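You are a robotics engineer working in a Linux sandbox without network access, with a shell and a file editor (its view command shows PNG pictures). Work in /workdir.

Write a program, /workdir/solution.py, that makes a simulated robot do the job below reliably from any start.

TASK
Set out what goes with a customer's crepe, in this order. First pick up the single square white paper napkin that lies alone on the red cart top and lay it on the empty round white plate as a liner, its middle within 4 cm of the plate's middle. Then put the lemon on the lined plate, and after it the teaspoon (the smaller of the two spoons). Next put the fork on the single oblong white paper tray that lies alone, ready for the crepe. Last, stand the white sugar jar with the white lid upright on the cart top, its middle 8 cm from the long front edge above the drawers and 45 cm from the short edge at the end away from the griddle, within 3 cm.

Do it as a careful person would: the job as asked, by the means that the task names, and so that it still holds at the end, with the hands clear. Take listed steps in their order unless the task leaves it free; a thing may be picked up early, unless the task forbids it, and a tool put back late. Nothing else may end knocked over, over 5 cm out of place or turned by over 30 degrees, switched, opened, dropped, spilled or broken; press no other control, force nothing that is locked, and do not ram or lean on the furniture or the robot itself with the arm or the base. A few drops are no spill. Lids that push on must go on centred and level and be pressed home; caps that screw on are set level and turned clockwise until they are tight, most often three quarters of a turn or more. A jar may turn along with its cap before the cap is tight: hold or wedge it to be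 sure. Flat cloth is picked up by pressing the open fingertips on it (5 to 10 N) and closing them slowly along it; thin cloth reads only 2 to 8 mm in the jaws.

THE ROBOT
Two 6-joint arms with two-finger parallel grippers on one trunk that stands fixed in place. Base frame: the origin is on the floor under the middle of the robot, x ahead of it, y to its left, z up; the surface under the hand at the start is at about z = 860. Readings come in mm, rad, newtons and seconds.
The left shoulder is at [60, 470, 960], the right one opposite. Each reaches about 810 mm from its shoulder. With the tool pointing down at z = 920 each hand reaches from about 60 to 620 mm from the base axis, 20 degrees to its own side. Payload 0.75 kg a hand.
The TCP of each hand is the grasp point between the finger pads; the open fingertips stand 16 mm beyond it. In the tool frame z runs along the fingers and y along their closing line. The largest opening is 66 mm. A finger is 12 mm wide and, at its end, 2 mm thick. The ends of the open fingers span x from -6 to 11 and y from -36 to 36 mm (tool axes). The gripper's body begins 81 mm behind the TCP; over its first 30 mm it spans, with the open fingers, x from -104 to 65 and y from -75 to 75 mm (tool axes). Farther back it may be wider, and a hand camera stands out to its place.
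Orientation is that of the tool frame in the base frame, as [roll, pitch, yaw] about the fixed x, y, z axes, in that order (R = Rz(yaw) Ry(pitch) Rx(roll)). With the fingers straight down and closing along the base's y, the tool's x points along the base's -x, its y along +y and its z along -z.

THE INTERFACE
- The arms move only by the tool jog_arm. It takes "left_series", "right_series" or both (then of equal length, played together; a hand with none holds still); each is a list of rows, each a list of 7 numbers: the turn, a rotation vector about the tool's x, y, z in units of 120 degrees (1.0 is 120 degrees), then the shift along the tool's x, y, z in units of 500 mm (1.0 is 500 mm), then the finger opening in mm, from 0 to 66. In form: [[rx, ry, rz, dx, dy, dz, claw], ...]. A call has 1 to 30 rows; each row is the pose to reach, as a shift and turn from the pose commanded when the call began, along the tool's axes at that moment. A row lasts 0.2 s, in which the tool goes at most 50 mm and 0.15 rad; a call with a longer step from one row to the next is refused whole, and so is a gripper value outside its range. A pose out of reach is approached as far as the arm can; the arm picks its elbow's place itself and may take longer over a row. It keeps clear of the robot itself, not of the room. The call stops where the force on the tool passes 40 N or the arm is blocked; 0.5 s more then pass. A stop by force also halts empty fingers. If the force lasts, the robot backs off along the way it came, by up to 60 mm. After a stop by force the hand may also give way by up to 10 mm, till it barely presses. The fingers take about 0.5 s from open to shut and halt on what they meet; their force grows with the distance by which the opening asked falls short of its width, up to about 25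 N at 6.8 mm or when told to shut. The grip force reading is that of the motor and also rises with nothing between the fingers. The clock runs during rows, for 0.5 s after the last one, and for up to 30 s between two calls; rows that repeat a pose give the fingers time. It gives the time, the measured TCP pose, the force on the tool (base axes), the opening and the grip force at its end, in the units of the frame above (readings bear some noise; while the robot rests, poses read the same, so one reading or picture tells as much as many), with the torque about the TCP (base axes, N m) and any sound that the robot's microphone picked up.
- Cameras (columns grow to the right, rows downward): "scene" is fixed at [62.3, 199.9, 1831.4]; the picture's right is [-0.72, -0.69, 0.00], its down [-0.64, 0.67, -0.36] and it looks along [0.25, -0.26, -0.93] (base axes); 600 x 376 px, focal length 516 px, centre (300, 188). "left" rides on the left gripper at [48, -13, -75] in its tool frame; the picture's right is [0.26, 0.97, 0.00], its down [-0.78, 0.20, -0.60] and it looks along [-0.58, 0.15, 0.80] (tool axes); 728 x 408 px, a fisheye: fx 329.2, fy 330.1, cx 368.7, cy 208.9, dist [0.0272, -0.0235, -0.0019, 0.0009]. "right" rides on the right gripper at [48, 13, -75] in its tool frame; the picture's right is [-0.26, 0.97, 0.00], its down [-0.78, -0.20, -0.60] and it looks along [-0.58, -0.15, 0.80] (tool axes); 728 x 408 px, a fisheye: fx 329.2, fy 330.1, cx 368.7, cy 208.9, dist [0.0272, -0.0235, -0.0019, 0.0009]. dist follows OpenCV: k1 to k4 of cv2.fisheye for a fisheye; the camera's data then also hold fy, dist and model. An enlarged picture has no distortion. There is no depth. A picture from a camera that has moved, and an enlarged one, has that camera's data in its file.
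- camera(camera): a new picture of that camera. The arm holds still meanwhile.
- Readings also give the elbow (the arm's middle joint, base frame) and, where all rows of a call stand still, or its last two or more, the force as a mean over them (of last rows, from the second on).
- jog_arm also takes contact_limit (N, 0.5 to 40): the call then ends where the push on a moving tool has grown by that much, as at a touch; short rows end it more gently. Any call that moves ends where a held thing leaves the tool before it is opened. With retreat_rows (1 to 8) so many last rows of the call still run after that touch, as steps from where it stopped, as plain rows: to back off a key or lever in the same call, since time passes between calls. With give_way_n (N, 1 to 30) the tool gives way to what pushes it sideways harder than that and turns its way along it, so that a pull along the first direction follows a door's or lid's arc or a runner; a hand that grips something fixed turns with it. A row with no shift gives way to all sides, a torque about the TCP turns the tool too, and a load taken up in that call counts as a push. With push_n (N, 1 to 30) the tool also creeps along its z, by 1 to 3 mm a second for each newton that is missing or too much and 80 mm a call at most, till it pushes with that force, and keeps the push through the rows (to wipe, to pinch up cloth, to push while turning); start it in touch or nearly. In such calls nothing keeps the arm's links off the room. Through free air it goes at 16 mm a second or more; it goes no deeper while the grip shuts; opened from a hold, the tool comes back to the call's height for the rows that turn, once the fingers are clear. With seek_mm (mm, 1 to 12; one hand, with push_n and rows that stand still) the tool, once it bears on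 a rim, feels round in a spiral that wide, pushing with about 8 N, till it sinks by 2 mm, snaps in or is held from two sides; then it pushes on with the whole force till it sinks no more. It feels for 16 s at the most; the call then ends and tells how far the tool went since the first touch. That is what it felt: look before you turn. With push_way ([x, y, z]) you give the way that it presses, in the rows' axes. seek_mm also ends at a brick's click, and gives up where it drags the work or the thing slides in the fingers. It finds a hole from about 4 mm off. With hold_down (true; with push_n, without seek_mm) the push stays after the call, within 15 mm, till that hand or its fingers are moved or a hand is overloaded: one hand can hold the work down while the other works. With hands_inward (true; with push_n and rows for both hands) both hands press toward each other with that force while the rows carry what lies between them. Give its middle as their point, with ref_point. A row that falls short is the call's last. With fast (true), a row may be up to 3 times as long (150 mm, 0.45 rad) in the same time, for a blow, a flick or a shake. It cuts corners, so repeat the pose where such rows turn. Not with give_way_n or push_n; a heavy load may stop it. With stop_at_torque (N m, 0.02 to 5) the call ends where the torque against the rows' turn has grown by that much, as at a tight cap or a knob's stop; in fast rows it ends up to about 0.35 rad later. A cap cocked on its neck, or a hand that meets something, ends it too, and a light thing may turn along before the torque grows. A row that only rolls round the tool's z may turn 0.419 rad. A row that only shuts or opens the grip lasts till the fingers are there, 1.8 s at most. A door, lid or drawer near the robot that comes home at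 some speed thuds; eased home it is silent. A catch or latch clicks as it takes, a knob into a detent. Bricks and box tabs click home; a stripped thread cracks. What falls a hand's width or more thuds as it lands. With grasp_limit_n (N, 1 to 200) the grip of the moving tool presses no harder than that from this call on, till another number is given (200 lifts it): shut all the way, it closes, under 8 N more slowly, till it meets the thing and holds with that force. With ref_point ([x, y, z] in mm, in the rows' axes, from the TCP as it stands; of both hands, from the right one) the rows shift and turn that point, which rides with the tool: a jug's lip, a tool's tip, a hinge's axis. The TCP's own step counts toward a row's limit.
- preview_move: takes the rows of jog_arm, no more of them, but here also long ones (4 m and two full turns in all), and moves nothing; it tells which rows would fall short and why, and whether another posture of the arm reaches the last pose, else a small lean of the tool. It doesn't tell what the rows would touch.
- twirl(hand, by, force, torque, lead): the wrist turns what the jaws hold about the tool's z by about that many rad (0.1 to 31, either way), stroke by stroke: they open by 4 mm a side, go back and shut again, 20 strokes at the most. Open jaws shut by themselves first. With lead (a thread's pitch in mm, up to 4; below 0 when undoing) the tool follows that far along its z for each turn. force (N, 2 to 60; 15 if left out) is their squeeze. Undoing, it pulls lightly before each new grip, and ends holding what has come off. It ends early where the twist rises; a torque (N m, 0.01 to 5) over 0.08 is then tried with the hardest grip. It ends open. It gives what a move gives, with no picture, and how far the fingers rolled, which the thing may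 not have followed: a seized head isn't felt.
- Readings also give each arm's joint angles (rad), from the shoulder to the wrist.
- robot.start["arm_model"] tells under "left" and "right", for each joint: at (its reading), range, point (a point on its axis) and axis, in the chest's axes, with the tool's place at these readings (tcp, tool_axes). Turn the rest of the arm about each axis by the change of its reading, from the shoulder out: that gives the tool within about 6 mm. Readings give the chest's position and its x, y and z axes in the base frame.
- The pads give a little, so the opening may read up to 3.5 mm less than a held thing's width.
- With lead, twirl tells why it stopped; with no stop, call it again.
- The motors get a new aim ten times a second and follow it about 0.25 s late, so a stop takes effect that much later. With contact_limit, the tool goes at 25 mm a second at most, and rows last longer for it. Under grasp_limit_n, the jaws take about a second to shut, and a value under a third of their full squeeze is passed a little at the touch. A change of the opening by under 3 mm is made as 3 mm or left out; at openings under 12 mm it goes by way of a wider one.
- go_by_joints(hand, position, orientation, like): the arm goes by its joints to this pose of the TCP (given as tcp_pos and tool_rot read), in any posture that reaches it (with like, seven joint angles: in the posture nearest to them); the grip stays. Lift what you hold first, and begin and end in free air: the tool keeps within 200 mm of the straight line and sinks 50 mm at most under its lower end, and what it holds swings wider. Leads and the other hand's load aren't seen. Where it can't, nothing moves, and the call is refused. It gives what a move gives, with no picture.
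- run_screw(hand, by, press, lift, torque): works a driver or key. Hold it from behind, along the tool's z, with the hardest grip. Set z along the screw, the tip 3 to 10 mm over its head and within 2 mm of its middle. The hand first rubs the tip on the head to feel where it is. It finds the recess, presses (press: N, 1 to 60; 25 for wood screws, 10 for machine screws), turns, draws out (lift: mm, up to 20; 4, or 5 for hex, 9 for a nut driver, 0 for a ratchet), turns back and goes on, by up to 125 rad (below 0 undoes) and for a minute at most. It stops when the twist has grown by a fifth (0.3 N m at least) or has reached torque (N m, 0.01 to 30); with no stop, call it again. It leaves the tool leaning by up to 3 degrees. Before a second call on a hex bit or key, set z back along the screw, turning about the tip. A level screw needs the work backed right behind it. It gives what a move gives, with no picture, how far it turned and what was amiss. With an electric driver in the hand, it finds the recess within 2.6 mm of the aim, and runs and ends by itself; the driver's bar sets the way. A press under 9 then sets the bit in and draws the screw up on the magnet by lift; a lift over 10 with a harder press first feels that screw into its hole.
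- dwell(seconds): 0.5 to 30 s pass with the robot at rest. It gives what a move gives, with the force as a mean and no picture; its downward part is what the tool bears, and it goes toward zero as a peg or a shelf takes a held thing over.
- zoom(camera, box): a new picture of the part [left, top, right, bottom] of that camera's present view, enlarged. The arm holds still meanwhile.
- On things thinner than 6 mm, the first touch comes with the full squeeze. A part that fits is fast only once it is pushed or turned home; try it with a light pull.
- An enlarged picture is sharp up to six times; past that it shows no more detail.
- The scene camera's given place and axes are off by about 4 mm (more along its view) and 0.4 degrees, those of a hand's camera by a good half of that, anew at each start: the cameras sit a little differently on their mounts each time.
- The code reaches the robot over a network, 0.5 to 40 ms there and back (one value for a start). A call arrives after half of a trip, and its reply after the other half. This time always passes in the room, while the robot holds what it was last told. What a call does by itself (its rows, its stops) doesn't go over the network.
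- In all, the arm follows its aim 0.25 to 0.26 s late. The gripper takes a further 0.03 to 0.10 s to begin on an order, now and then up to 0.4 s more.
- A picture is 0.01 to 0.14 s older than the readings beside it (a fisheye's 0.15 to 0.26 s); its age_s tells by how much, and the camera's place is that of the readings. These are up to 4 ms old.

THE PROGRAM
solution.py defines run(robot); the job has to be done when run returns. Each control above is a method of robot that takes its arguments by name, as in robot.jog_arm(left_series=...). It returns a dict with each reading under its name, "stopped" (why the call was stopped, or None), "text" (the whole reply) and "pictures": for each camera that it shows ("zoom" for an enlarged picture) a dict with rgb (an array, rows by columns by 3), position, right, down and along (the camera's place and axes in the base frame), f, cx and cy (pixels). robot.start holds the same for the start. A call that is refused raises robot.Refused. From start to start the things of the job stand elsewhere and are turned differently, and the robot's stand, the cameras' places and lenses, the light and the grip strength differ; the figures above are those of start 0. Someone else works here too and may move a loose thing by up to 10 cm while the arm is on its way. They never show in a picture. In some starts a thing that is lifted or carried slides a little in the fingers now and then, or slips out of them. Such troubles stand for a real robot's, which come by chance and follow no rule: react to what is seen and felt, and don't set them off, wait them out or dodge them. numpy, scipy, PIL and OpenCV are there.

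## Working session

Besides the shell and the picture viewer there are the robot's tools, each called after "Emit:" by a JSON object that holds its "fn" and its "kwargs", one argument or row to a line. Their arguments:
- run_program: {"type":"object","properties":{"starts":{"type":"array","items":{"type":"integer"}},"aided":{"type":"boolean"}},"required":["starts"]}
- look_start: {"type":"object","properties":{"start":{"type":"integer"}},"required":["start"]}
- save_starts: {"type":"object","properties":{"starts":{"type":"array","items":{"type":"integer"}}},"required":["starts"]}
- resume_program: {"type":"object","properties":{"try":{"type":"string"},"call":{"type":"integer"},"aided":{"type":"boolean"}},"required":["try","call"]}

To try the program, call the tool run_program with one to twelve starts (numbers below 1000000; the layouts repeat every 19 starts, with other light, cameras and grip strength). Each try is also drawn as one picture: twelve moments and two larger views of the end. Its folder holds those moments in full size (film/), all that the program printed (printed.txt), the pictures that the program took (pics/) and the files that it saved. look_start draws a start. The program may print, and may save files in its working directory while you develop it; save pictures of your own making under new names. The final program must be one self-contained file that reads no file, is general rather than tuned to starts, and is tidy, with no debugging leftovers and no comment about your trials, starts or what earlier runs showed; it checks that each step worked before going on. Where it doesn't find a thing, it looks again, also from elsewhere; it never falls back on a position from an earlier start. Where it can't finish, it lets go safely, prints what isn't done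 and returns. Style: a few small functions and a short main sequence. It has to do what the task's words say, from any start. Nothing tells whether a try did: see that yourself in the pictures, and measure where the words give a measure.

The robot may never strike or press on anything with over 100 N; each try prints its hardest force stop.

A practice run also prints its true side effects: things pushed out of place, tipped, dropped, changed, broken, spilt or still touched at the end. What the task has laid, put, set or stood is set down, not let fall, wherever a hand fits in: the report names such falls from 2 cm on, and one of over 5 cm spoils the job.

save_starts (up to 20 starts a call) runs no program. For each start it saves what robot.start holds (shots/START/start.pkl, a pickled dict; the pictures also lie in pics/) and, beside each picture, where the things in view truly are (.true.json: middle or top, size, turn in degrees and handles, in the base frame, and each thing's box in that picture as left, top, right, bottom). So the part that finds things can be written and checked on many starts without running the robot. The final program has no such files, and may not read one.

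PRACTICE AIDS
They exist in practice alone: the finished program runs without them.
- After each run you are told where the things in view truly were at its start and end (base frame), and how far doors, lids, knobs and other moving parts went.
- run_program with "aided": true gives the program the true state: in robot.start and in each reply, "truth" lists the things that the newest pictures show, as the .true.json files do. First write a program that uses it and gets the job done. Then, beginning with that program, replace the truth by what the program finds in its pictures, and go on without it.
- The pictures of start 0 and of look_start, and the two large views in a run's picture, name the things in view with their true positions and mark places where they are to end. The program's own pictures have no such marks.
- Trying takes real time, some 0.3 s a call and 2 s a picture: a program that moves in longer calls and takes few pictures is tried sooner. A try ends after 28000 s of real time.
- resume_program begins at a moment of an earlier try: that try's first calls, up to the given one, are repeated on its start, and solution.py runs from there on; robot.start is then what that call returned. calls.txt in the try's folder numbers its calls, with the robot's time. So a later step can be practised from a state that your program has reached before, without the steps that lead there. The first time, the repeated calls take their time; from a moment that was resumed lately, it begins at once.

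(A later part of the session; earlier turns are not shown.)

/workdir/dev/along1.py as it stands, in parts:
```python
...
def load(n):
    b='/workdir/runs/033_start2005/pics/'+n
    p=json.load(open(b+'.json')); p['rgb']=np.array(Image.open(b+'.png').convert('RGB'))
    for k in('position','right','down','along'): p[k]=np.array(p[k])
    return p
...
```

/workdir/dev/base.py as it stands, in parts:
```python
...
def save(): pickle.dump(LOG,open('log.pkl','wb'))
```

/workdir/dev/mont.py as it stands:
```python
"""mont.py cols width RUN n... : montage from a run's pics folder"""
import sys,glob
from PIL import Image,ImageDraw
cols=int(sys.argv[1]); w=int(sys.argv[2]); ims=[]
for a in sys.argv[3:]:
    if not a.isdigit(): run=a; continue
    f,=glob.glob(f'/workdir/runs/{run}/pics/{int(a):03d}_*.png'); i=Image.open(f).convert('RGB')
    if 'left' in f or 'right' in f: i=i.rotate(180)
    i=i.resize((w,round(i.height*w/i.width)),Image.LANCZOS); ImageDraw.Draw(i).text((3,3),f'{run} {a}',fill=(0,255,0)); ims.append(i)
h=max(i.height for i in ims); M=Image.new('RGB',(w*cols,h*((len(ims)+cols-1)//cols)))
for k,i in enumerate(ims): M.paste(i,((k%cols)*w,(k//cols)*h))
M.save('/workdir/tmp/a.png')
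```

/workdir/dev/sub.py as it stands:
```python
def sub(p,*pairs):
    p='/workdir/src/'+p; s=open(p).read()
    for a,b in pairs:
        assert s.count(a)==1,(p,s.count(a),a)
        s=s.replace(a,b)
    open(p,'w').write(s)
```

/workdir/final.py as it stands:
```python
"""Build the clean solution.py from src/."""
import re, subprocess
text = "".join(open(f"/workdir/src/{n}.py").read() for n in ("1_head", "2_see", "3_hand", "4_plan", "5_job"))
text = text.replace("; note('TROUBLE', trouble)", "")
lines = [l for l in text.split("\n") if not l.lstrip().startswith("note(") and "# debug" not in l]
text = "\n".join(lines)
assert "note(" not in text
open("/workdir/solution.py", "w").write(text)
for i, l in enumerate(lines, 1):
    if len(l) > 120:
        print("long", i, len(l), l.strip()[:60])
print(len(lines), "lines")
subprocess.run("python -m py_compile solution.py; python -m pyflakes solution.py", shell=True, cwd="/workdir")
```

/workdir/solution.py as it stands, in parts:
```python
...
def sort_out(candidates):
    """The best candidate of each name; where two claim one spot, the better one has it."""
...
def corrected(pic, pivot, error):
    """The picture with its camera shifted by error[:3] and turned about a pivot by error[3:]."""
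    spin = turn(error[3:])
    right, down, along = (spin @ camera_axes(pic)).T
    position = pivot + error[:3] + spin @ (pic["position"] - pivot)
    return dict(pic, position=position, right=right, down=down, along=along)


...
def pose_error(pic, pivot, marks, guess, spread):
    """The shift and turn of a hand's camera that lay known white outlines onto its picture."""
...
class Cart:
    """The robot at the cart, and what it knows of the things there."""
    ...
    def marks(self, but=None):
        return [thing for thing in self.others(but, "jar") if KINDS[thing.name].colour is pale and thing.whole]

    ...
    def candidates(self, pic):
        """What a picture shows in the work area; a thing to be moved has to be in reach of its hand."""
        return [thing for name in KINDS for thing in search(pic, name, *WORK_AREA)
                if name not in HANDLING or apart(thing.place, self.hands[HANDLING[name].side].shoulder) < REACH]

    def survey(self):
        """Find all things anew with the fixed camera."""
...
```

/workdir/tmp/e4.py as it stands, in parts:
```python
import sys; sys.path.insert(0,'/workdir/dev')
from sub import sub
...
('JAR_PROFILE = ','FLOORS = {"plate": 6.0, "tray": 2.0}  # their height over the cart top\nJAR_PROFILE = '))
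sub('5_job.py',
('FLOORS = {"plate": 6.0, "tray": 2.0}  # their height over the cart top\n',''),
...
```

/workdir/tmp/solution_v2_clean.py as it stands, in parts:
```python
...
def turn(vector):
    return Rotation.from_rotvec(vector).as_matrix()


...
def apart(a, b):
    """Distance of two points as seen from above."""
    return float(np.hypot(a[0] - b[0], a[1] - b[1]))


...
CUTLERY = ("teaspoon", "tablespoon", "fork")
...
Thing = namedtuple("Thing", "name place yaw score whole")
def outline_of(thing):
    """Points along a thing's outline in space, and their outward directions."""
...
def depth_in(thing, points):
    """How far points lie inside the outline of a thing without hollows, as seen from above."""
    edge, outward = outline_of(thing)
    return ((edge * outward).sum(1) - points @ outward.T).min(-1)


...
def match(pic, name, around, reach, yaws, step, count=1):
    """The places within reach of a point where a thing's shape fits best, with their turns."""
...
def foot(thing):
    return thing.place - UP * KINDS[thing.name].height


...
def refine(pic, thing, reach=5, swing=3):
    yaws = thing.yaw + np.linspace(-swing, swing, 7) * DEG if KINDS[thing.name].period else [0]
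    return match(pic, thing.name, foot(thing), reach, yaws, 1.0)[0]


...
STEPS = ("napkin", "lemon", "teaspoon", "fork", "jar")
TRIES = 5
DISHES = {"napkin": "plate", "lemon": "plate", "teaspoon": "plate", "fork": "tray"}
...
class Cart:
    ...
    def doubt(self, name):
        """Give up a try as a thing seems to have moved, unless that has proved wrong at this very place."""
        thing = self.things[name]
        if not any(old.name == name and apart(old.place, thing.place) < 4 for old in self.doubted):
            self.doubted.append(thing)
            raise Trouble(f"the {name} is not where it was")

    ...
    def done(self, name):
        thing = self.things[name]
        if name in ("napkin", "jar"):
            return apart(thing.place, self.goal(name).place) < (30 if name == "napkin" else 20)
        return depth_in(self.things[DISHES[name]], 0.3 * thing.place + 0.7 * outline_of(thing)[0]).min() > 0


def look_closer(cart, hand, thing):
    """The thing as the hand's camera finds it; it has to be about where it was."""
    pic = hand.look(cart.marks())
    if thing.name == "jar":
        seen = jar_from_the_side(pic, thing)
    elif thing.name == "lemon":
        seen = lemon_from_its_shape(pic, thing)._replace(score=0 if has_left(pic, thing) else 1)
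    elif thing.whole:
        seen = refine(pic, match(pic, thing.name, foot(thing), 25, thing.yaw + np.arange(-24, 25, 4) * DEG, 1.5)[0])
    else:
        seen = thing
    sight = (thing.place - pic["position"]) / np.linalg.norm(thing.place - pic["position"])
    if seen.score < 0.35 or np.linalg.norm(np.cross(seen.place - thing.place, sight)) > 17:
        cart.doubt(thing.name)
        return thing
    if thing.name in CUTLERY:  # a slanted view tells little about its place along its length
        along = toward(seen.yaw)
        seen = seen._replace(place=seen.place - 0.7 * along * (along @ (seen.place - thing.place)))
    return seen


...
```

```bash
cd /workdir && python final.py >/dev/null 2>&1; cat > dev/along4.py <<'EOF'
import sys,glob,pickle; sys.path.insert(0,'/workdir')
import numpy as np, importlib.util
sp=importlib.util.spec_from_file_location('S','/workdir/tmp/solution_v2_clean.py'); S=importlib.util.module_from_spec(sp); sp.loader.exec_module(S)
np.set_printoptions(precision=0,suppress=True)
def data():
    out=[]
    for f in sorted(glob.glob('/workdir/runs/04[01]*/along.pkl')):
        for off,th,pic,grip,tr in pickle.load(open(f,'rb')):
            th=S.Thing(**th); t=[x for x in tr if x['name']==th.name]
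            if t: d=S.turn(-S.UP*th.yaw)@(np.array(t[0]['centre'])-th.place)
            else: d=np.array([-off,0,99.])
            z=grip[1][:,2]; out.append((f[18:27],th,pic,d,np.degrees(np.arcsin(z[0])),grip))
    return out
if __name__=='__main__':
    for run,th,pic,d,lean,grip in data():
        s=S.refine(pic,S.match(pic,th.name,S.foot(th),25,th.yaw+np.arange(-24,25,4)*S.DEG,1.5)[0])
        sight=(th.place-pic['position']); sight/=np.linalg.norm(sight)
        old=s.score<.35 or np.linalg.norm(np.cross(s.place-th.place,sight))>17
        e=S.turn(-S.UP*th.yaw)@(s.place-th.place)
        if abs(d[0])<15 or not old: print(run[5:],th.name[:4],'lean %3.0f'%lean,'true',d[:2],'?' if d[2]==99 else '','seen',e[:2],'%.2f %.2f'%(s.score,s.whole),'DOUBT' if old else '')
EOF
python dev/along4.py
```

```text
2005 teas lean  45 true [ 4. -6.]  seen [1. 1.] 0.56 0.21 
2005 teas lean  45 true [34. -6.]  seen [29.  1.] 0.59 0.25 
2005 teas lean  45 true [59. -6.]  seen [28.  2.] 0.39 0.00 
2005 teas lean  45 true [-26.  -6.]  seen [-12.  -1.] 0.51 0.24 
2005 fork lean  10 true [4. 3.]  seen [8. 0.] 0.57 0.24 
2001 teas lean  30 true [1. 6.]  seen [ 6. -1.] 0.66 0.42 
2001 teas lean  30 true [31.  6.]  seen [29. -1.] 0.58 0.54 
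2001 teas lean  30 true [56.  6.]  seen [13. -1.] 0.38 0.04 
2001 teas lean  30 true [-29.   6.]  seen [-27.  -3.] 0.51 0.19 
2001 fork lean -10 true [-5.  2.]  seen [ 6. -1.] 0.52 0.18 
2002 teas lean  35 true [0. 3.]  seen [-0.  1.] 0.46 0.32 
2002 teas lean  35 true [30.  3.]  seen [26. -0.] 0.53 0.46 
2002 teas lean  35 true [55.  3.]  seen [29. -1.] 0.37 0.00 
2002 fork lean   5 true [0. 6.]  seen [ 4. -0.] 0.56 0.20 
2003 teas lean -44 true [11. -6.]  seen [-6.  0.] 0.58 0.27 
2003 teas lean -44 true [-19.  -6.]  seen [-24.   0.] 0.52 0.29 
2003 teas lean -44 true [-39. -10.]  seen [-28.  -7.] 0.42 0.12 
2003 fork lean  10 true [ -3. -10.]  seen [ 8. -1.] 0.54 0.19 
2003 fork lean  10 true [  6. -22.]  seen [  7. -11.] 0.43 0.00 
2003 fork lean  10 true [-23. -22.]  seen [-11.  -9.] 0.43 0.09 
2004 teas lean  38 true [-0.  4.]  seen [16. -1.] 0.67 0.86 
2004 fork lean   5 true [-3.  3.]  seen [ 9. -0.] 0.57 0.18 
2006 teas lean -25 true [6. 8.]  seen [-4. -2.] 0.63 0.00 
2006 fork lean  10 true [-4. -3.]  seen [8. 0.] 0.55 0.20 
2007 teas lean  20 true [ 5. -9.]  seen [6. 1.] 0.61 0.37 
2007 teas lean  20 true [-24.  -8.]  seen [-23.   2.] 0.41 0.15 
2007 fork lean  -5 true [10.  4.]  seen [ 6. -1.] 0.51 0.14 
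2007 fork lean  -5 true [  8. -22.]  seen [ 11. -24.] 0.34 0.00 DOUBT
2008 teas lean -25 true [ 2. -6.]  seen [-1.  2.] 0.57 0.00 
2008 teas lean -25 true [-28.  -6.]  seen [-26.   2.] 0.62 0.33 
2008 fork lean   5 true [-2.  4.]  seen [ 7. -1.] 0.59 0.24 
```

```bash
cd /workdir && python - <<'EOF'
import sys; sys.path.insert(0,'/workdir/dev')
from sub import sub
sub('5_job.py',
('''    elif thing.whole:
        seen = refine(''','''    elif thing.whole or thing.name in CUTLERY:
        seen = refine('''),
('''    if seen.score < 0.35 or np.linalg.norm(np.cross(seen.place - thing.place, sight)) > 17:
        cart.doubt(thing.name)
''','''    moved = seen.score < 0.35 or np.linalg.norm(np.cross(seen.place - thing.place, sight)) > 17
    if thing.name in CUTLERY:  # shifted along its length, it still fits its old place in part
        moved = moved or seen.score < 0.43 or apart(seen.place, thing.place) > 25
    if moved:
        cart.doubt(thing.name)
'''),
('''        return depth_in(self.things[DISHES[name]], 0.3 * thing.place + 0.7 * outline_of(thing)[0]).min() > 0
''','''        core = thing.place + (0.5 if name == "teaspoon" else 0.7) * (outline_of(thing)[0] - thing.place)
        return depth_in(self.things[DISHES[name]], core).min() > 0
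'''),
('TRIES = 5','TRIES = 6'))
EOF
python final.py 2>&1 | head -3; cp solution.py tmp/solution_v3_clean.py; diff tmp/solution_v2_clean.py solution.py
```

```text
python3.13: No module named pyflakes
986 lines
684c684
< TRIES = 5
---
> TRIES = 6
814c814,815
<         return depth_in(self.things[DISHES[name]], 0.3 * thing.place + 0.7 * outline_of(thing)[0]).min() > 0
---
>         core = thing.place + (0.5 if name == "teaspoon" else 0.7) * (outline_of(thing)[0] - thing.place)
>         return depth_in(self.things[DISHES[name]], core).min() > 0
824c825
<     elif thing.whole:
---
>     elif thing.whole or thing.name in CUTLERY:
829c830,833
<     if seen.score < 0.35 or np.linalg.norm(np.cross(seen.place - thing.place, sight)) > 17:
---
>     moved = seen.score < 0.35 or np.linalg.norm(np.cross(seen.place - thing.place, sight)) > 17
>     if thing.name in CUTLERY:  # shifted along its length, it still fits its old place in part
>         moved = moved or seen.score < 0.43 or apart(seen.place, thing.place) > 25
>     if moved:
```

Emit:
{"fn": "run_program", "kwargs": {
  "starts": [3000,3001,3002,3003,3004,3005,3006,3007,3008,3009,3010,3011]
}}

```text
start 3000: the program ran to its end; ended at 272 s after 162 calls; force stops 1, the hardest at 40 N; side effects: none; picture: runs/042_start3000/film.png
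truly, at the start (base frame, mm): paper napkin middle [340.0, 330.0, 860.0], its own corners [[278.0, 388.0, 860.0], [282.0, 267.0, 860.0], [403.0, 272.0, 860.0], [398.0, 392.0, 860.0]], 100% lying open; side plate middle [530.0, 310.0, 870.0], turned -90.0 degrees; lemon middle [500.0, 85.0, 888.0], turned 159.0 degrees; teaspoon middle [649.0, 110.0, 867.0], turned 176.0 degrees; fork middle [420.0, 100.0, 871.0], turned -90.0 degrees; paper tray middle [320.0, 100.0, 864.0], turned 0.0 degrees; sugar jar middle [500.0, -50.0, 928.0], turned -90.0 degrees; cart front strip top [370.0, 590.0, 860.0], turned -90.0 degrees; white sugar lid middle [500.0, -50.0, 994.0], turned -90.0 degrees; crepe griddle plug middle [560.0, 593.0, 978.0], turned 180.0 degrees
truly, at the end (base frame, mm): paper napkin middle [531.0, 304.0, 871.0], its own corners [[477.0, 360.0, 866.0], [467.0, 262.0, 874.0], [575.0, 252.0, 866.0], [596.0, 350.0, 877.0]], 86% lying open; side plate middle [530.0, 310.0, 870.0], turned -90.0 degrees; lemon middle [535.0, 340.0, 895.0], turned 180.0 degrees; teaspoon middle [537.0, 275.0, 875.0], turned -175.0 degrees; fork middle [323.0, 100.0, 874.0], turned -88.0 degrees; paper tray middle [320.0, 100.0, 864.0], turned 0.0 degrees; sugar jar middle [331.0, -104.0, 928.0], turned -89.0 degrees; cart front strip top [370.0, 590.0, 860.0], turned -90.0 degrees; white sugar lid middle [331.0, -104.0, 994.0], turned -89.0 degrees
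the teaspoon is not where it was

start 3001: the program ran to its end; ended at 275 s after 166 calls; force stops 0; side effects: none; picture: runs/042_start3001/film.png
truly, at the start (base frame, mm): paper napkin middle [290.0, 330.0, 860.0], its own corners [[228.0, 388.0, 860.0], [232.0, 267.0, 860.0], [353.0, 272.0, 860.0], [348.0, 393.0, 860.0]], 100% lying open; side plate middle [480.0, 310.0, 870.0], turned -90.0 degrees; lemon middle [448.0, 133.0, 888.0], turned 39.0 degrees; teaspoon middle [584.0, 73.0, 867.0], turned 170.0 degrees; fork middle [370.0, 100.0, 871.0], turned -90.0 degrees; paper tray middle [270.0, 100.0, 864.0], turned 0.0 degrees; sugar jar middle [450.0, -50.0, 928.0], turned -90.0 degrees; cart front strip top [320.0, 590.0, 860.0], turned -90.0 degrees; white sugar lid middle [450.0, -50.0, 994.0], turned -90.0 degrees; crepe griddle plug middle [510.0, 593.0, 978.0], turned 180.0 degrees; crepe griddle cord middle [511.0, 743.0, 875.0]; oil dish middle [680.0, 590.0, 875.0], turned -90.0 degrees; steel ladle tray middle [715.0, 347.0, 868.0], turned -89.0 degrees; crepe middle [620.0, -200.0, 866.0], its own corners [[534.0, -114.0, 866.0], [533.0, -287.0, 866.0], [707.0, -287.0, 866.0], [695.0, -99.0, 866.0]], 100% lying open; crepe platter middle [620.0, -200.0, 869.0], turned -90.0 degrees
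truly, at the end (base frame, mm): paper napkin middle [477.0, 309.0, 871.0], its own corners [[418.0, 358.0, 874.0], [426.0, 258.0, 873.0], [522.0, 259.0, 867.0], [535.0, 353.0, 883.0]], 79% lying open; side plate middle [480.0, 310.0, 870.0], turned -90.0 degrees; lemon middle [480.0, 338.0, 895.0], turned -2.0 degrees; teaspoon middle [490.0, 274.0, 876.0], turned -172.0 degrees; fork middle [270.0, 103.0, 874.0], turned -88.0 degrees; paper tray middle [270.0, 100.0, 864.0], turned 0.0 degrees; sugar jar middle [274.0, -101.0, 928.0], turned -84.0 degrees; cart front strip top [320.0, 590.0, 860.0], turned -90.0 degrees; white sugar lid middle [274.0, -101.0, 994.0], turned -84.0 degrees
the left hand was stopped: stopped in row 4 (left hand): the held thing left the tool; the commanded pose is now the measured one

start 3002: the program ran to its end; ended at 240 s after 145 calls; force stops 0; side effects: none; picture: runs/042_start3002/film.png
truly, at the start (base frame, mm): paper napkin middle [290.0, 230.0, 860.0], its own corners [[227.0, 288.0, 860.0], [232.0, 167.0, 860.0], [353.0, 172.0, 860.0], [348.0, 293.0, 860.0]], 100% lying open; side plate middle [480.0, 210.0, 870.0], turned -90.0 degrees; lemon middle [432.0, -5.0, 888.0], turned -95.0 degrees; teaspoon middle [554.0, 20.0, 867.0], turned -67.0 degrees; fork middle [370.0, 0.0, 871.0], turned -90.0 degrees; paper tray middle [270.0, 0.0, 864.0], turned 0.0 degrees; sugar jar middle [450.0, -150.0, 928.0], turned -90.0 degrees; cart front strip top [320.0, 490.0, 860.0], turned -90.0 degrees; white sugar lid middle [450.0, -150.0, 994.0], turned -90.0 degrees
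truly, at the end (base frame, mm): paper napkin middle [482.0, 201.0, 871.0], its own corners [[425.0, 255.0, 866.0], [420.0, 157.0, 873.0], [534.0, 147.0, 873.0], [538.0, 246.0, 866.0]], 86% lying open; side plate middle [480.0, 210.0, 870.0], turned -90.0 degrees; lemon middle [481.0, 237.0, 895.0], turned -5.0 degrees; teaspoon middle [469.0, 170.0, 877.0], turned -11.0 degrees; fork middle [273.0, -3.0, 874.0], turned -89.0 degrees; paper tray middle [270.0, 0.0, 864.0], turned 0.0 degrees; sugar jar middle [281.0, -197.0, 928.0], turned -91.0 degrees; cart front strip top [320.0, 490.0, 860.0], turned -90.0 degrees; white sugar lid middle [281.0, -197.0, 994.0], turned -91.0 degrees

start 3003: the program ran to its end; ended at 246 s after 149 calls; force stops 0; side effects: none; picture: runs/042_start3003/film.png
truly, at the start (base frame, mm): paper napkin middle [290.0, 280.0, 860.0], its own corners [[227.0, 338.0, 860.0], [232.0, 217.0, 860.0], [353.0, 222.0, 860.0], [348.0, 343.0, 860.0]], 100% lying open; side plate middle [480.0, 260.0, 870.0], turned -90.0 degrees; lemon middle [448.0, 78.0, 888.0], turned 45.0 degrees; teaspoon middle [584.0, 43.0, 867.0], turned 164.0 degrees; fork middle [370.0, 50.0, 871.0], turned -90.0 degrees; paper tray middle [270.0, 50.0, 864.0], turned 0.0 degrees; sugar jar middle [450.0, -100.0, 928.0], turned -90.0 degrees; cart front strip top [320.0, 540.0, 860.0], turned -90.0 degrees; white sugar lid middle [450.0, -100.0, 994.0], turned -90.0 degrees; crepe griddle plug middle [510.0, 543.0, 978.0], turned 180.0 degrees; crepe middle [620.0, -250.0, 866.0], its own corners [[534.0, -164.0, 866.0], [533.0, -337.0, 866.0], [707.0, -337.0, 866.0], [695.0, -149.0, 866.0]], 100% lying open; crepe platter middle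 [620.0, -250.0, 869.0], turned -90.0 degrees; steel ladle tray middle [715.0, 297.0, 868.0], turned -89.0 degrees
truly, at the end (base frame, mm): paper napkin middle [482.0, 262.0, 870.0], its own corners [[430.0, 313.0, 866.0], [420.0, 218.0, 866.0], [537.0, 207.0, 872.0], [545.0, 307.0, 873.0]], 86% lying open; side plate middle [480.0, 260.0, 870.0], turned -90.0 degrees; lemon middle [478.0, 289.0, 895.0], turned 6.0 degrees; teaspoon middle [488.0, 223.0, 876.0], turned -166.0 degrees; fork middle [270.0, 46.0, 874.0], turned -88.0 degrees; paper tray middle [270.0, 50.0, 864.0], turned 0.0 degrees; sugar jar middle [281.0, -139.0, 928.0], turned -90.0 degrees; cart front strip top [320.0, 540.0, 860.0], turned -90.0 degrees; white sugar lid middle [281.0, -139.0, 994.0], turned -90.0 degrees

start 3004: the program ran to its end; ended at 242 s after 147 calls; force stops 0; side effects: none; picture: runs/042_start3004/film.png
truly, at the start (base frame, mm): paper napkin middle [290.0, 280.0, 860.0], its own corners [[227.0, 338.0, 860.0], [232.0, 217.0, 860.0], [353.0, 222.0, 860.0], [348.0, 343.0, 860.0]], 100% lying open; side plate middle [480.0, 260.0, 870.0], turned -90.0 degrees; lemon middle [439.0, 98.0, 888.0], turned -102.0 degrees; teaspoon middle [558.0, 70.0, 867.0], turned 138.0 degrees; fork middle [370.0, 50.0, 871.0], turned -90.0 degrees; paper tray middle [270.0, 50.0, 864.0], turned 0.0 degrees; sugar jar middle [450.0, -100.0, 928.0], turned -90.0 degrees; cart front strip top [320.0, 540.0, 860.0], turned -90.0 degrees; white sugar lid middle [450.0, -100.0, 994.0], turned -90.0 degrees; crepe griddle plug middle [510.0, 543.0, 978.0], turned 180.0 degrees; steel ladle tray middle [715.0, 297.0, 868.0], turned -89.0 degrees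; crepe middle [620.0, -250.0, 866.0], its own corners [[534.0, -164.0, 866.0], [533.0, -337.0, 866.0], [707.0, -337.0, 866.0], [695.0, -149.0, 866.0]], 100% lying open; crepe platter middle [620.0, -250.0, 869.0], turned -90.0 degrees
truly, at the end (base frame, mm): paper napkin middle [478.0, 258.0, 870.0], its own corners [[424.0, 309.0, 874.0], [416.0, 223.0, 866.0], [530.0, 203.0, 871.0], [539.0, 298.0, 866.0]], 80% lying open; side plate middle [480.0, 260.0, 870.0], turned -90.0 degrees; lemon middle [478.0, 290.0, 895.0], turned -2.0 degrees; teaspoon middle [475.0, 226.0, 875.0], turned 177.0 degrees; fork middle [269.0, 46.0, 874.0], turned -88.0 degrees; paper tray middle [270.0, 50.0, 864.0], turned 0.0 degrees; sugar jar middle [286.0, -149.0, 928.0], turned -90.0 degrees; cart front strip top [320.0, 540.0, 860.0], turned -90.0 degrees; white sugar lid middle [286.0, -149.0, 994.0], turned -90.0 degrees

start 3005: the program ran to its end; ended at 321 s after 164 calls; force stops 0; side effects: none; picture: runs/042_start3005/film.png
truly, at the start (base frame, mm): paper napkin middle [290.0, 330.0, 860.0], its own corners [[228.0, 388.0, 860.0], [232.0, 267.0, 860.0], [353.0, 272.0, 860.0], [348.0, 393.0, 860.0]], 100% lying open; side plate middle [480.0, 310.0, 870.0], turned -90.0 degrees; lemon middle [442.0, 84.0, 888.0], turned 93.0 degrees; teaspoon middle [601.0, 92.0, 867.0], turned -10.0 degrees; fork middle [370.0, 100.0, 871.0], turned -90.0 degrees; paper tray middle [270.0, 100.0, 864.0], turned 0.0 degrees; sugar jar middle [450.0, -50.0, 928.0], turned -90.0 degrees; cart front strip top [320.0, 590.0, 860.0], turned -90.0 degrees; white sugar lid middle [450.0, -50.0, 994.0], turned -90.0 degrees; crepe griddle plug middle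 [510.0, 593.0, 978.0], turned 180.0 degrees; crepe middle [620.0, -200.0, 866.0], its own corners [[534.0, -114.0, 866.0], [533.0, -287.0, 866.0], [707.0, -287.0, 866.0], [695.0, -99.0, 866.0]], 100% lying open; crepe platter middle [620.0, -200.0, 869.0], turned -90.0 degrees
truly, at the end (base frame, mm): paper napkin middle [488.0, 308.0, 870.0], its own corners [[428.0, 357.0, 866.0], [432.0, 256.0, 868.0], [544.0, 265.0, 879.0], [546.0, 355.0, 873.0]], 83% lying open; side plate middle [480.0, 310.0, 870.0], turned -90.0 degrees; lemon middle [489.0, 337.0, 895.0], turned -177.0 degrees; teaspoon middle [476.0, 272.0, 876.0], turned 2.0 degrees; fork middle [269.0, 98.0, 874.0], turned -89.0 degrees; paper tray middle [270.0, 100.0, 864.0], turned 0.0 degrees; sugar jar middle [281.0, -99.0, 928.0], turned -90.0 degrees; cart front strip top [320.0, 590.0, 860.0], turned -90.0 degrees; white sugar lid middle [281.0, -99.0, 994.0], turned -90.0 degrees

start 3006: the program ran to its end; ended at 285 s after 167 calls; force stops 0; side effects: none; picture: runs/042_start3006/film.png
truly, at the start (base frame, mm): paper napkin middle [290.0, 330.0, 860.0], its own corners [[227.0, 388.0, 860.0], [232.0, 267.0, 860.0], [353.0, 272.0, 860.0], [348.0, 393.0, 860.0]], 100% lying open; side plate middle [480.0, 310.0, 870.0], turned -90.0 degrees; lemon middle [440.0, 50.0, 888.0], turned -85.0 degrees; teaspoon middle [538.0, 70.0, 867.0], turned -117.0 degrees; fork middle [370.0, 100.0, 871.0], turned -90.0 degrees; paper tray middle [270.0, 100.0, 864.0], turned 0.0 degrees; sugar jar middle [450.0, -50.0, 928.0], turned -90.0 degrees; cart front strip top [320.0, 590.0, 860.0], turned -90.0 degrees; sponge middle [520.0, -440.0, 876.0]; coin middle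 [620.0, -420.0, 861.0], turned -10.0 degrees; coin middle [660.0, -470.0, 861.0], turned -50.0 degrees; coin middle [700.0, -430.0, 861.0], turned -90.0 degrees; crepe middle [620.0, -200.0, 866.0], its own corners [[534.0, -114.0, 866.0], [533.0, -287.0, 866.0], [707.0, -287.0, 866.0], [695.0, -99.0, 866.0]], 100% lying open; crepe platter middle [620.0, -200.0, 869.0], turned -90.0 degrees; white sugar lid middle [450.0, -50.0, 994.0], turned -90.0 degrees; crepe griddle plug middle [510.0, 593.0, 978.0], turned -180.0 degrees
truly, at the end (base frame, mm): paper napkin middle [459.0, 316.0, 871.0], its own corners [[399.0, 358.0, 878.0], [400.0, 270.0, 876.0], [515.0, 268.0, 866.0], [509.0, 363.0, 870.0]], 83% lying open; side plate middle [480.0, 310.0, 870.0], turned -90.0 degrees; lemon middle [485.0, 340.0, 895.0], turned -4.0 degrees; teaspoon middle [454.0, 274.0, 877.0], turned -40.0 degrees; fork middle [270.0, 100.0, 874.0], turned -89.0 degrees; paper tray middle [270.0, 100.0, 864.0], turned 0.0 degrees; sugar jar middle [273.0, -113.0, 928.0], turned -88.0 degrees; cart front strip top [320.0, 590.0, 860.0], turned -90.0 degrees; white sugar lid middle [273.0, -113.0, 994.0], turned -88.0 degrees
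the fork is not where it was

start 3007: the program ran to its end; ended at 276 s after 168 calls; force stops 0; side effects: none; picture: runs/042_start3007/film.png
truly, at the start (base frame, mm): paper napkin middle [290.0, 230.0, 860.0], its own corners [[227.0, 288.0, 860.0], [232.0, 167.0, 860.0], [353.0, 172.0, 860.0], [348.0, 293.0, 860.0]], 100% lying open; side plate middle [480.0, 210.0, 870.0], turned -90.0 degrees; lemon middle [439.0, 15.0, 888.0], turned 179.0 degrees; teaspoon middle [593.0, -36.0, 867.0], turned 3.0 degrees; fork middle [370.0, 0.0, 871.0], turned -90.0 degrees; paper tray middle [270.0, 0.0, 864.0], turned 0.0 degrees; sugar jar middle [450.0, -150.0, 928.0], turned -90.0 degrees; cart front strip top [320.0, 490.0, 860.0], turned -90.0 degrees; white sugar lid middle [450.0, -150.0, 994.0], turned -90.0 degrees; crepe griddle plug middle [510.0, 493.0, 978.0], turned 180.0 degrees; steel ladle tray middle [715.0, 247.0, 868.0], turned -89.0 degrees; crepe middle [620.0, -300.0, 866.0], its own corners [[534.0, -214.0, 866.0], [533.0, -387.0, 866.0], [707.0, -387.0, 866.0], [695.0, -199.0, 866.0]], 100% lying open; crepe platter middle [620.0, -300.0, 869.0], turned -90.0 degrees
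truly, at the end (base frame, mm): paper napkin middle [479.0, 216.0, 870.0], its own corners [[426.0, 255.0, 868.0], [424.0, 168.0, 868.0], [538.0, 166.0, 866.0], [527.0, 265.0, 867.0]], 83% lying open; side plate middle [480.0, 210.0, 870.0], turned -90.0 degrees; lemon middle [488.0, 236.0, 895.0], turned 177.0 degrees; teaspoon middle [502.0, 181.0, 876.0], turned 31.0 degrees; fork middle [267.0, -1.0, 874.0], turned -90.0 degrees; paper tray middle [270.0, 1.0, 864.0], turned 0.0 degrees; sugar jar middle [276.0, -203.0, 928.0], turned -90.0 degrees; cart front strip top [320.0, 490.0, 860.0], turned -90.0 degrees; white sugar lid middle [276.0, -203.0, 994.0], turned -90.0 degrees
the fork is not where it was

start 3008: the program ran to its end; ended at 245 s after 145 calls; force stops 0; side effects: none; picture: runs/042_start3008/film.png
truly, at the start (base frame, mm): paper napkin middle [290.0, 330.0, 860.0], its own corners [[227.0, 388.0, 860.0], [232.0, 267.0, 860.0], [353.0, 272.0, 860.0], [348.0, 393.0, 860.0]], 100% lying open; side plate middle [480.0, 310.0, 870.0], turned -90.0 degrees; lemon middle [438.0, 139.0, 888.0], turned 66.0 degrees; teaspoon middle [575.0, 92.0, 867.0], turned 13.0 degrees; fork middle [370.0, 100.0, 871.0], turned -90.0 degrees; paper tray middle [270.0, 100.0, 864.0], turned 0.0 degrees; sugar jar middle [450.0, -50.0, 928.0], turned -90.0 degrees; cart front strip top [320.0, 590.0, 860.0], turned -90.0 degrees; white sugar lid middle [450.0, -50.0, 994.0], turned -90.0 degrees; crepe griddle plug middle [510.0, 593.0, 978.0], turned -180.0 degrees; crepe middle [620.0, -200.0, 866.0], its own corners [[534.0, -114.0, 866.0], [533.0, -287.0, 866.0], [707.0, -287.0, 866.0], [695.0, -99.0, 866.0]], 100% lying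 open; crepe platter middle [620.0, -200.0, 869.0], turned -90.0 degrees
truly, at the end (base frame, mm): paper napkin middle [479.0, 312.0, 871.0], its own corners [[416.0, 346.0, 868.0], [434.0, 285.0, 897.0], [532.0, 257.0, 871.0], [529.0, 364.0, 866.0]], 71% lying open; side plate middle [480.0, 310.0, 870.0], turned -90.0 degrees; lemon middle [475.0, 341.0, 895.0], turned 6.0 degrees; teaspoon middle [486.0, 273.0, 876.0], turned 12.0 degrees; fork middle [273.0, 98.0, 874.0], turned -88.0 degrees; paper tray middle [270.0, 100.0, 864.0], turned 0.0 degrees; sugar jar middle [275.0, -102.0, 928.0], turned -89.0 degrees; cart front strip top [320.0, 590.0, 860.0], turned -90.0 degrees; white sugar lid middle [275.0, -102.0, 994.0], turned -89.0 degrees

start 3009: the program ran to its end; ended at 264 s after 155 calls; force stops 0; side effects: none; picture: runs/042_start3009/film.png
truly, at the start (base frame, mm): paper napkin middle [290.0, 280.0, 860.0], its own corners [[227.0, 338.0, 860.0], [232.0, 217.0, 860.0], [353.0, 222.0, 860.0], [348.0, 343.0, 860.0]], 100% lying open; side plate middle [480.0, 260.0, 870.0], turned -90.0 degrees; lemon middle [450.0, 50.0, 888.0], turned -90.0 degrees; teaspoon middle [552.0, 34.0, 867.0], turned -83.0 degrees; fork middle [370.0, 50.0, 871.0], turned -90.0 degrees; paper tray middle [270.0, 50.0, 864.0], turned 0.0 degrees; sugar jar middle [450.0, -100.0, 928.0], turned -90.0 degrees; cart front strip top [320.0, 540.0, 860.0], turned -90.0 degrees; white sugar lid middle [450.0, -100.0, 994.0], turned -90.0 degrees; steel ladle tray middle [715.0, 297.0, 868.0], turned -89.0 degrees; crepe middle [620.0, -250.0, 866.0], its own corners [[534.0, -164.0, 866.0], [533.0, -337.0, 866.0], [707.0, -337.0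, 866.0], [695.0, -149.0, 866.0]], 100% lying open; crepe platter middle [620.0, -250.0, 869.0], turned -90.0 degrees; oil dish middle [680.0, 540.0, 875.0], turned -90.0 degrees
truly, at the end (base frame, mm): paper napkin middle [481.0, 266.0, 871.0], its own corners [[425.0, 304.0, 866.0], [427.0, 214.0, 866.0], [544.0, 218.0, 871.0], [531.0, 316.0, 871.0]], 87% lying open; side plate middle [480.0, 260.0, 870.0], turned -90.0 degrees; lemon middle [477.0, 286.0, 895.0], turned -3.0 degrees; teaspoon middle [477.0, 217.0, 877.0], turned -4.0 degrees; fork middle [269.0, 50.0, 874.0], turned -88.0 degrees; paper tray middle [270.0, 50.0, 864.0], turned 0.0 degrees; sugar jar middle [286.0, -152.0, 928.0], turned -90.0 degrees; cart front strip top [320.0, 540.0, 860.0], turned -90.0 degrees; white sugar lid middle [286.0, -152.0, 994.0], turned -90.0 degrees

start 3010: the program ran to its end; ended at 262 s after 154 calls; force stops 0; side effects: none; picture: runs/042_start3010/film.png
truly, at the start (base frame, mm): paper napkin middle [290.0, 330.0, 860.0], its own corners [[227.0, 388.0, 860.0], [232.0, 267.0, 860.0], [353.0, 272.0, 860.0], [348.0, 393.0, 860.0]], 100% lying open; side plate middle [480.0, 310.0, 870.0], turned -90.0 degrees; lemon middle [437.0, 50.0, 888.0], turned 2.0 degrees; teaspoon middle [670.0, 107.0, 867.0], turned -177.0 degrees; fork middle [370.0, 100.0, 871.0], turned -90.0 degrees; paper tray middle [270.0, 100.0, 864.0], turned 0.0 degrees; sugar jar middle [450.0, -50.0, 928.0], turned -90.0 degrees; cart front strip top [320.0, 590.0, 860.0], turned -90.0 degrees; white sugar lid middle [450.0, -50.0, 994.0], turned -90.0 degrees; crepe middle [620.0, -200.0, 866.0], its own corners [[534.0, -114.0, 866.0],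 [533.0, -287.0, 866.0], [707.0, -287.0, 866.0], [695.0, -99.0, 866.0]], 100% lying open; crepe platter middle [620.0, -200.0, 869.0], turned -90.0 degrees
truly, at the end (base frame, mm): paper napkin middle [483.0, 311.0, 870.0], its own corners [[428.0, 360.0, 866.0], [428.0, 256.0, 871.0], [541.0, 276.0, 877.0], [543.0, 355.0, 872.0]], 82% lying open; side plate middle [480.0, 310.0, 870.0], turned -90.0 degrees; lemon middle [477.0, 335.0, 895.0], turned 2.0 degrees; teaspoon middle [510.0, 281.0, 877.0], turned -123.0 degrees; fork middle [272.0, 98.0, 874.0], turned -88.0 degrees; paper tray middle [270.0, 101.0, 864.0], turned 0.0 degrees; sugar jar middle [275.0, -102.0, 928.0], turned -90.0 degrees; cart front strip top [320.0, 590.0, 860.0], turned -90.0 degrees; white sugar lid middle [275.0, -102.0, 994.0], turned -90.0 degrees

start 3011: the program ran to its end; ended at 280 s after 172 calls; force stops 0; side effects: none; picture: runs/042_start3011/film.png
truly, at the start (base frame, mm): paper napkin middle [290.0, 280.0, 860.0], its own corners [[227.0, 338.0, 860.0], [232.0, 217.0, 860.0], [353.0, 222.0, 860.0], [348.0, 343.0, 860.0]], 100% lying open; side plate middle [480.0, 260.0, 870.0], turned -90.0 degrees; lemon middle [444.0, 10.0, 888.0], turned 102.0 degrees; teaspoon middle [607.0, 32.0, 867.0], turned 9.0 degrees; fork middle [370.0, 50.0, 871.0], turned -90.0 degrees; paper tray middle [270.0, 50.0, 864.0], turned 0.0 degrees; sugar jar middle [450.0, -100.0, 928.0], turned -90.0 degrees; cart front strip top [320.0, 540.0, 860.0], turned -90.0 degrees; white sugar lid middle [450.0, -100.0, 994.0], turned -90.0 degrees; crepe middle [620.0, -250.0, 866.0], its own corners [[534.0, -164.0, 866.0], [533.0, -337.0, 866.0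], [707.0, -337.0, 866.0], [695.0, -149.0, 866.0]], 100% lying open; crepe platter middle [620.0, -250.0, 869.0], turned -90.0 degrees; crepe griddle plug middle [510.0, 543.0, 978.0], turned -180.0 degrees
truly, at the end (base frame, mm): paper napkin middle [490.0, 263.0, 871.0], its own corners [[425.0, 299.0, 868.0], [437.0, 214.0, 872.0], [551.0, 226.0, 877.0], [537.0, 314.0, 872.0]], 77% lying open; side plate middle [480.0, 260.0, 870.0], turned -90.0 degrees; lemon middle [486.0, 292.0, 895.0], turned -178.0 degrees; teaspoon middle [490.0, 229.0, 876.0], turned 33.0 degrees; fork middle [266.0, 53.0, 874.0], turned -89.0 degrees; paper tray middle [270.0, 50.0, 864.0], turned 0.0 degrees; sugar jar middle [269.0, -154.0, 928.0], turned -90.0 degrees; cart front strip top [320.0, 540.0, 860.0], turned -90.0 degrees; white sugar lid middle [269.0, -154.0, 994.0], turned -90.0 degrees
the fork is not where it was
```

```bash
cd /workdir && ls runs/042_start3000/film | tr '\n' ' '; python - <<'EOF'
import glob
from PIL import Image,ImageDraw
import json,numpy as np
M=Image.new('RGB',(4*390,3*300))
for k,d in enumerate(sorted(glob.glob('/workdir/runs/042_*'))):
    f=sorted(glob.glob(d+'/pics/*_scene.png'))[-1]
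    i=Image.open(f).convert('RGB').crop((90,60,480,360))
    ImageDraw.Draw(i).text((3,3),d[-4:],fill=(0,255,0)); M.paste(i,((k%4)*390,(k//4)*300))
M.save('/workdir/tmp/a.png')
EOF
for s in 3000 3001 3005; do echo; echo $s; ls runs/042_start$s/pics | grep png | sed 's/.png//; s/_left/L/; s/_right/R/; s/_scene/S/; s/_zoom/Z/' | tr '\n' ' '; done
```

```text
00_0s.png 01_13s.png 02_46s.png 03_59s.png 04_82s.png 05_102s.png 06_123s.png 07_153s.png 08_174s.png 09_207s.png 10_244s.png 11_272s.png 
3000
000L 000R 000S 009S 012L 014L 019L 026L 029L 038S 041L 043L 046L 049L 056L 060L 070S 071Z 073Z 075L 078L 081L 087S 088Z 090Z 092L 094L 098L 107L 111L 120S 121Z 122Z 124Z 126L 128L 131L 141L 144L 153S 154Z 157R 159R 164R 168R 177R 191S 
3001
000L 000R 000S 009S 012L 014L 019L 026L 030L 039S 042L 044L 046L 048L 057L 061L 071S 072Z 074Z 076L 079L 082L 093L 096L 106S 107Z 109Z 110Z 112L 114L 119L 131S 132Z 133Z 136L 138L 142L 152L 155L 164S 165Z 167R 170R 172R 174R 183R 195S 
3005
000L 000R 000S 009S 012L 014L 019L 026L 029L 038S 041L 043L 049L 052L 060L 063L 073S 074Z 076Z 078L 081L 084L 096L 099L 109S 110Z 112Z 113Z 115L 117L 122L 131L 133L 142S 145L 147L 150L 152L 155L 157L 161R 165R 167R 170R 174R 182R 195S 
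```

View /workdir/tmp/a.png

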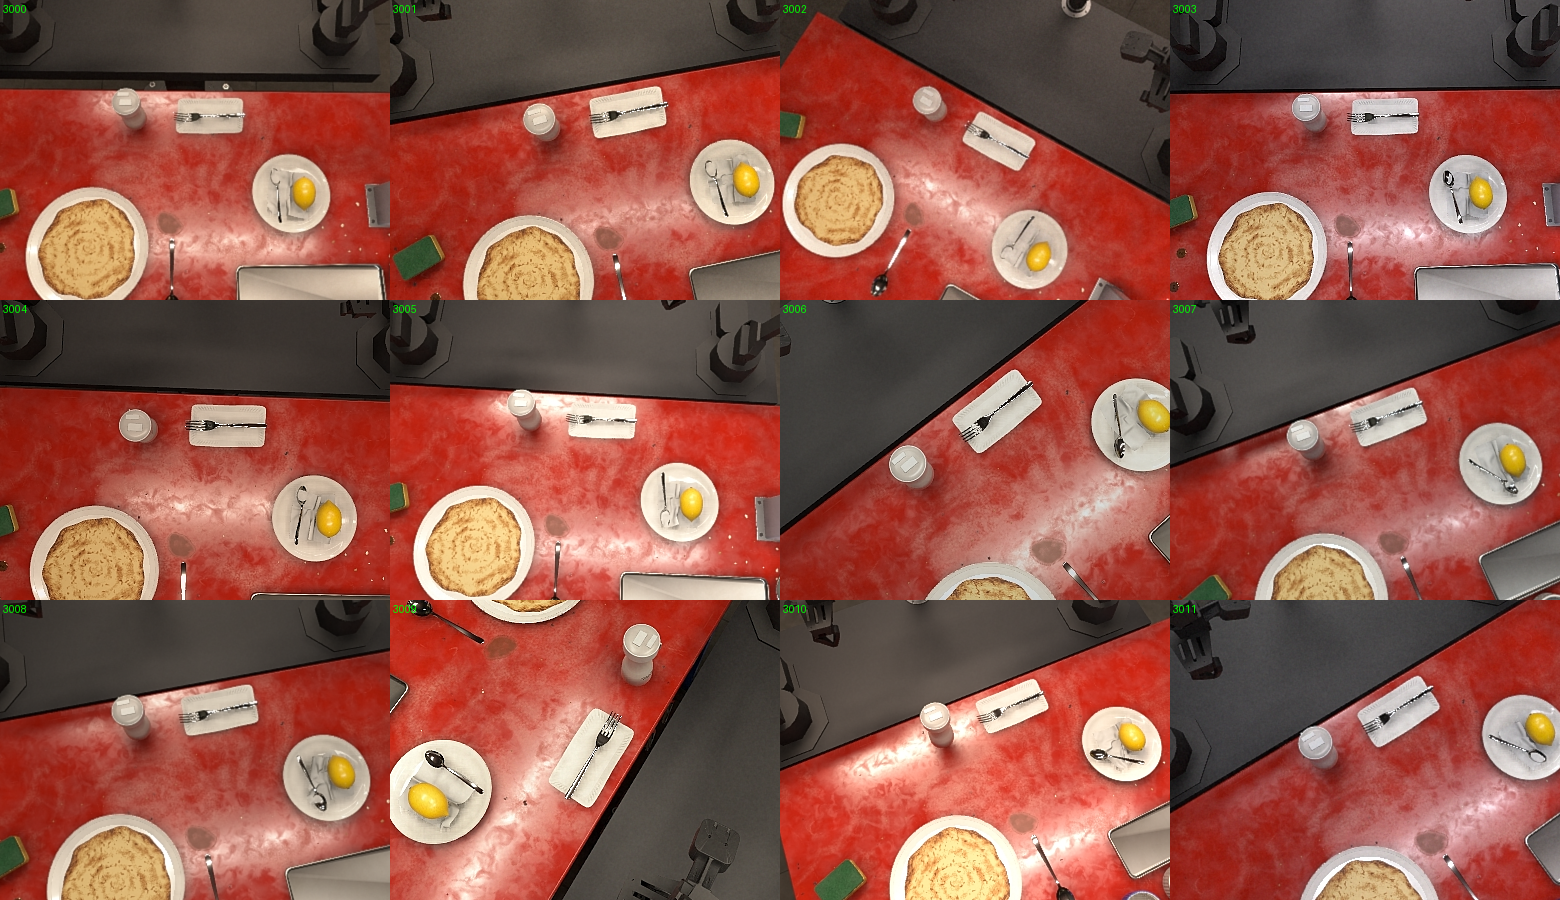

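```bash
cd /workdir && cat > dev/off.py <<'EOF'
import sys,json,glob; sys.path.insert(0,'/workdir')
import numpy as np
from PIL import Image
import importlib.util
sp=importlib.util.spec_from_file_location('S','/workdir/solution.py'); S=importlib.util.module_from_spec(sp); sp.loader.exec_module(S)
np.set_printoptions(precision=1,suppress=True)
def load(run,n):
    b=glob.glob(f'/workdir/runs/{run}/pics/{int(n):03d}_*.png')[0][:-4]
    p=json.load(open(b+'.json')); p['rgb']=np.array(Image.open(b+'.png').convert('RGB'))
    for k in('position','right','down','along'): p[k]=np.array(p[k])
    return p
class R:
    start={}; pic=None
    def camera(s,camera): return {'pictures':{'scene':s.pic}}
def show(ts): return '; '.join(f"{t.name[:5]} {t.place[0]:.0f},{t.place[1]:.0f},{t.yaw/S.DEG:.0f} s{t.score:.2f} w{t.whole:.2f}" for t in ts)
EOF
python - <<'EOF'
import sys; sys.path.insert(0,'/workdir/dev')
from off import *
r=R(); c=S.Cart(r); run='042_start3005'
for n in (109,142):
    r.pic=load(run,n); c.survey(); print(n,show(c.things.values())); print('   trays',show([g for g in c.guesses if g.name=='tray'])); print('   forks',show([g for g in c.guesses if g.name=='fork']))
for n in (145,147,150,152,155,157,161):
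    p=load(run,n); piv=p['position']+90*p['along']
    err=S.pose_error(p,piv,c.marks(),np.zeros(6),np.repeat([10,.06],3)); p=S.corrected(p,piv,err)
    cand=c.candidates(p); print(n,show([t for t in S.sort_out(cand) if t.name in('tray','fork')]),'| backed:',show([t for t in S.sort_out(filter(c.backs_up,cand)) if t.name in('tray','fork')]))
EOF
python dev/mont.py 3 520 042_start3005 142 145 150 152 157 161
```

```text
109 plate 482,306,0 s0.73 w0.83; platt 624,-202,0 s0.60 w0.83; tray 274,96,91 s0.63 w0.24; jar 454,-52,0 s0.72 w0.76; lemon 488,334,-1 s0.83 w0.97; teasp 702,8,1 s0.64 w0.44; table 660,454,91 s0.44 w0.17; fork 375,96,270 s0.65 w0.52
   trays tray 274,96,91 s0.63 w0.24; tray 298,102,117 s0.26 w0.00; tray 705,256,94 s0.53 w-0.01; tray 456,267,158 s0.29 w0.03; tray 668,212,4 s0.28 w0.01
   forks fork 375,96,270 s0.65 w0.52; fork 662,425,90 s0.47 w0.19; fork 660,452,91 s0.43 w0.08; fork 672,8,1 s0.44 w0.22; fork 375,122,270 s0.48 w-0.12
142 plate 482,306,0 s0.73 w0.83; platt 624,-202,0 s0.60 w0.83; jar 454,-52,0 s0.72 w0.76; lemon 488,334,-1 s0.83 w0.97; teasp 702,8,1 s0.64 w0.44; table 660,454,91 s0.44 w0.17; fork 275,95,271 s0.48 w0.57
   trays tray 274,96,91 s0.58 w0.20; tray 705,256,94 s0.53 w-0.01; tray 456,267,158 s0.29 w0.03; tray 144,101,90 s0.24 w0.03; tray 482,261,11 s0.29 w-0.01
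   forks fork 662,425,90 s0.47 w0.19; fork 660,452,91 s0.43 w0.09; fork 275,95,271 s0.48 w0.57; fork 672,8,1 s0.44 w0.23; fork 664,344,89 s0.43 w0.00
145  | backed: 
147 fork 263,-240,243 s0.42 w0.14 | backed: 
150 fork 191,93,89 s0.48 w0.10 | backed: 
152 fork 686,280,19 s0.56 w0.62 | backed: 
155 fork 264,-243,243 s0.44 w0.17 | backed: 
157 fork 188,103,88 s0.45 w0.17 | backed: 
161 tray 274,94,91 s0.76 w0.83; fork 272,86,271 s0.70 w0.77 | backed: tray 274,94,91 s0.76 w0.83; fork 272,86,271 s0.70 w0.77
```

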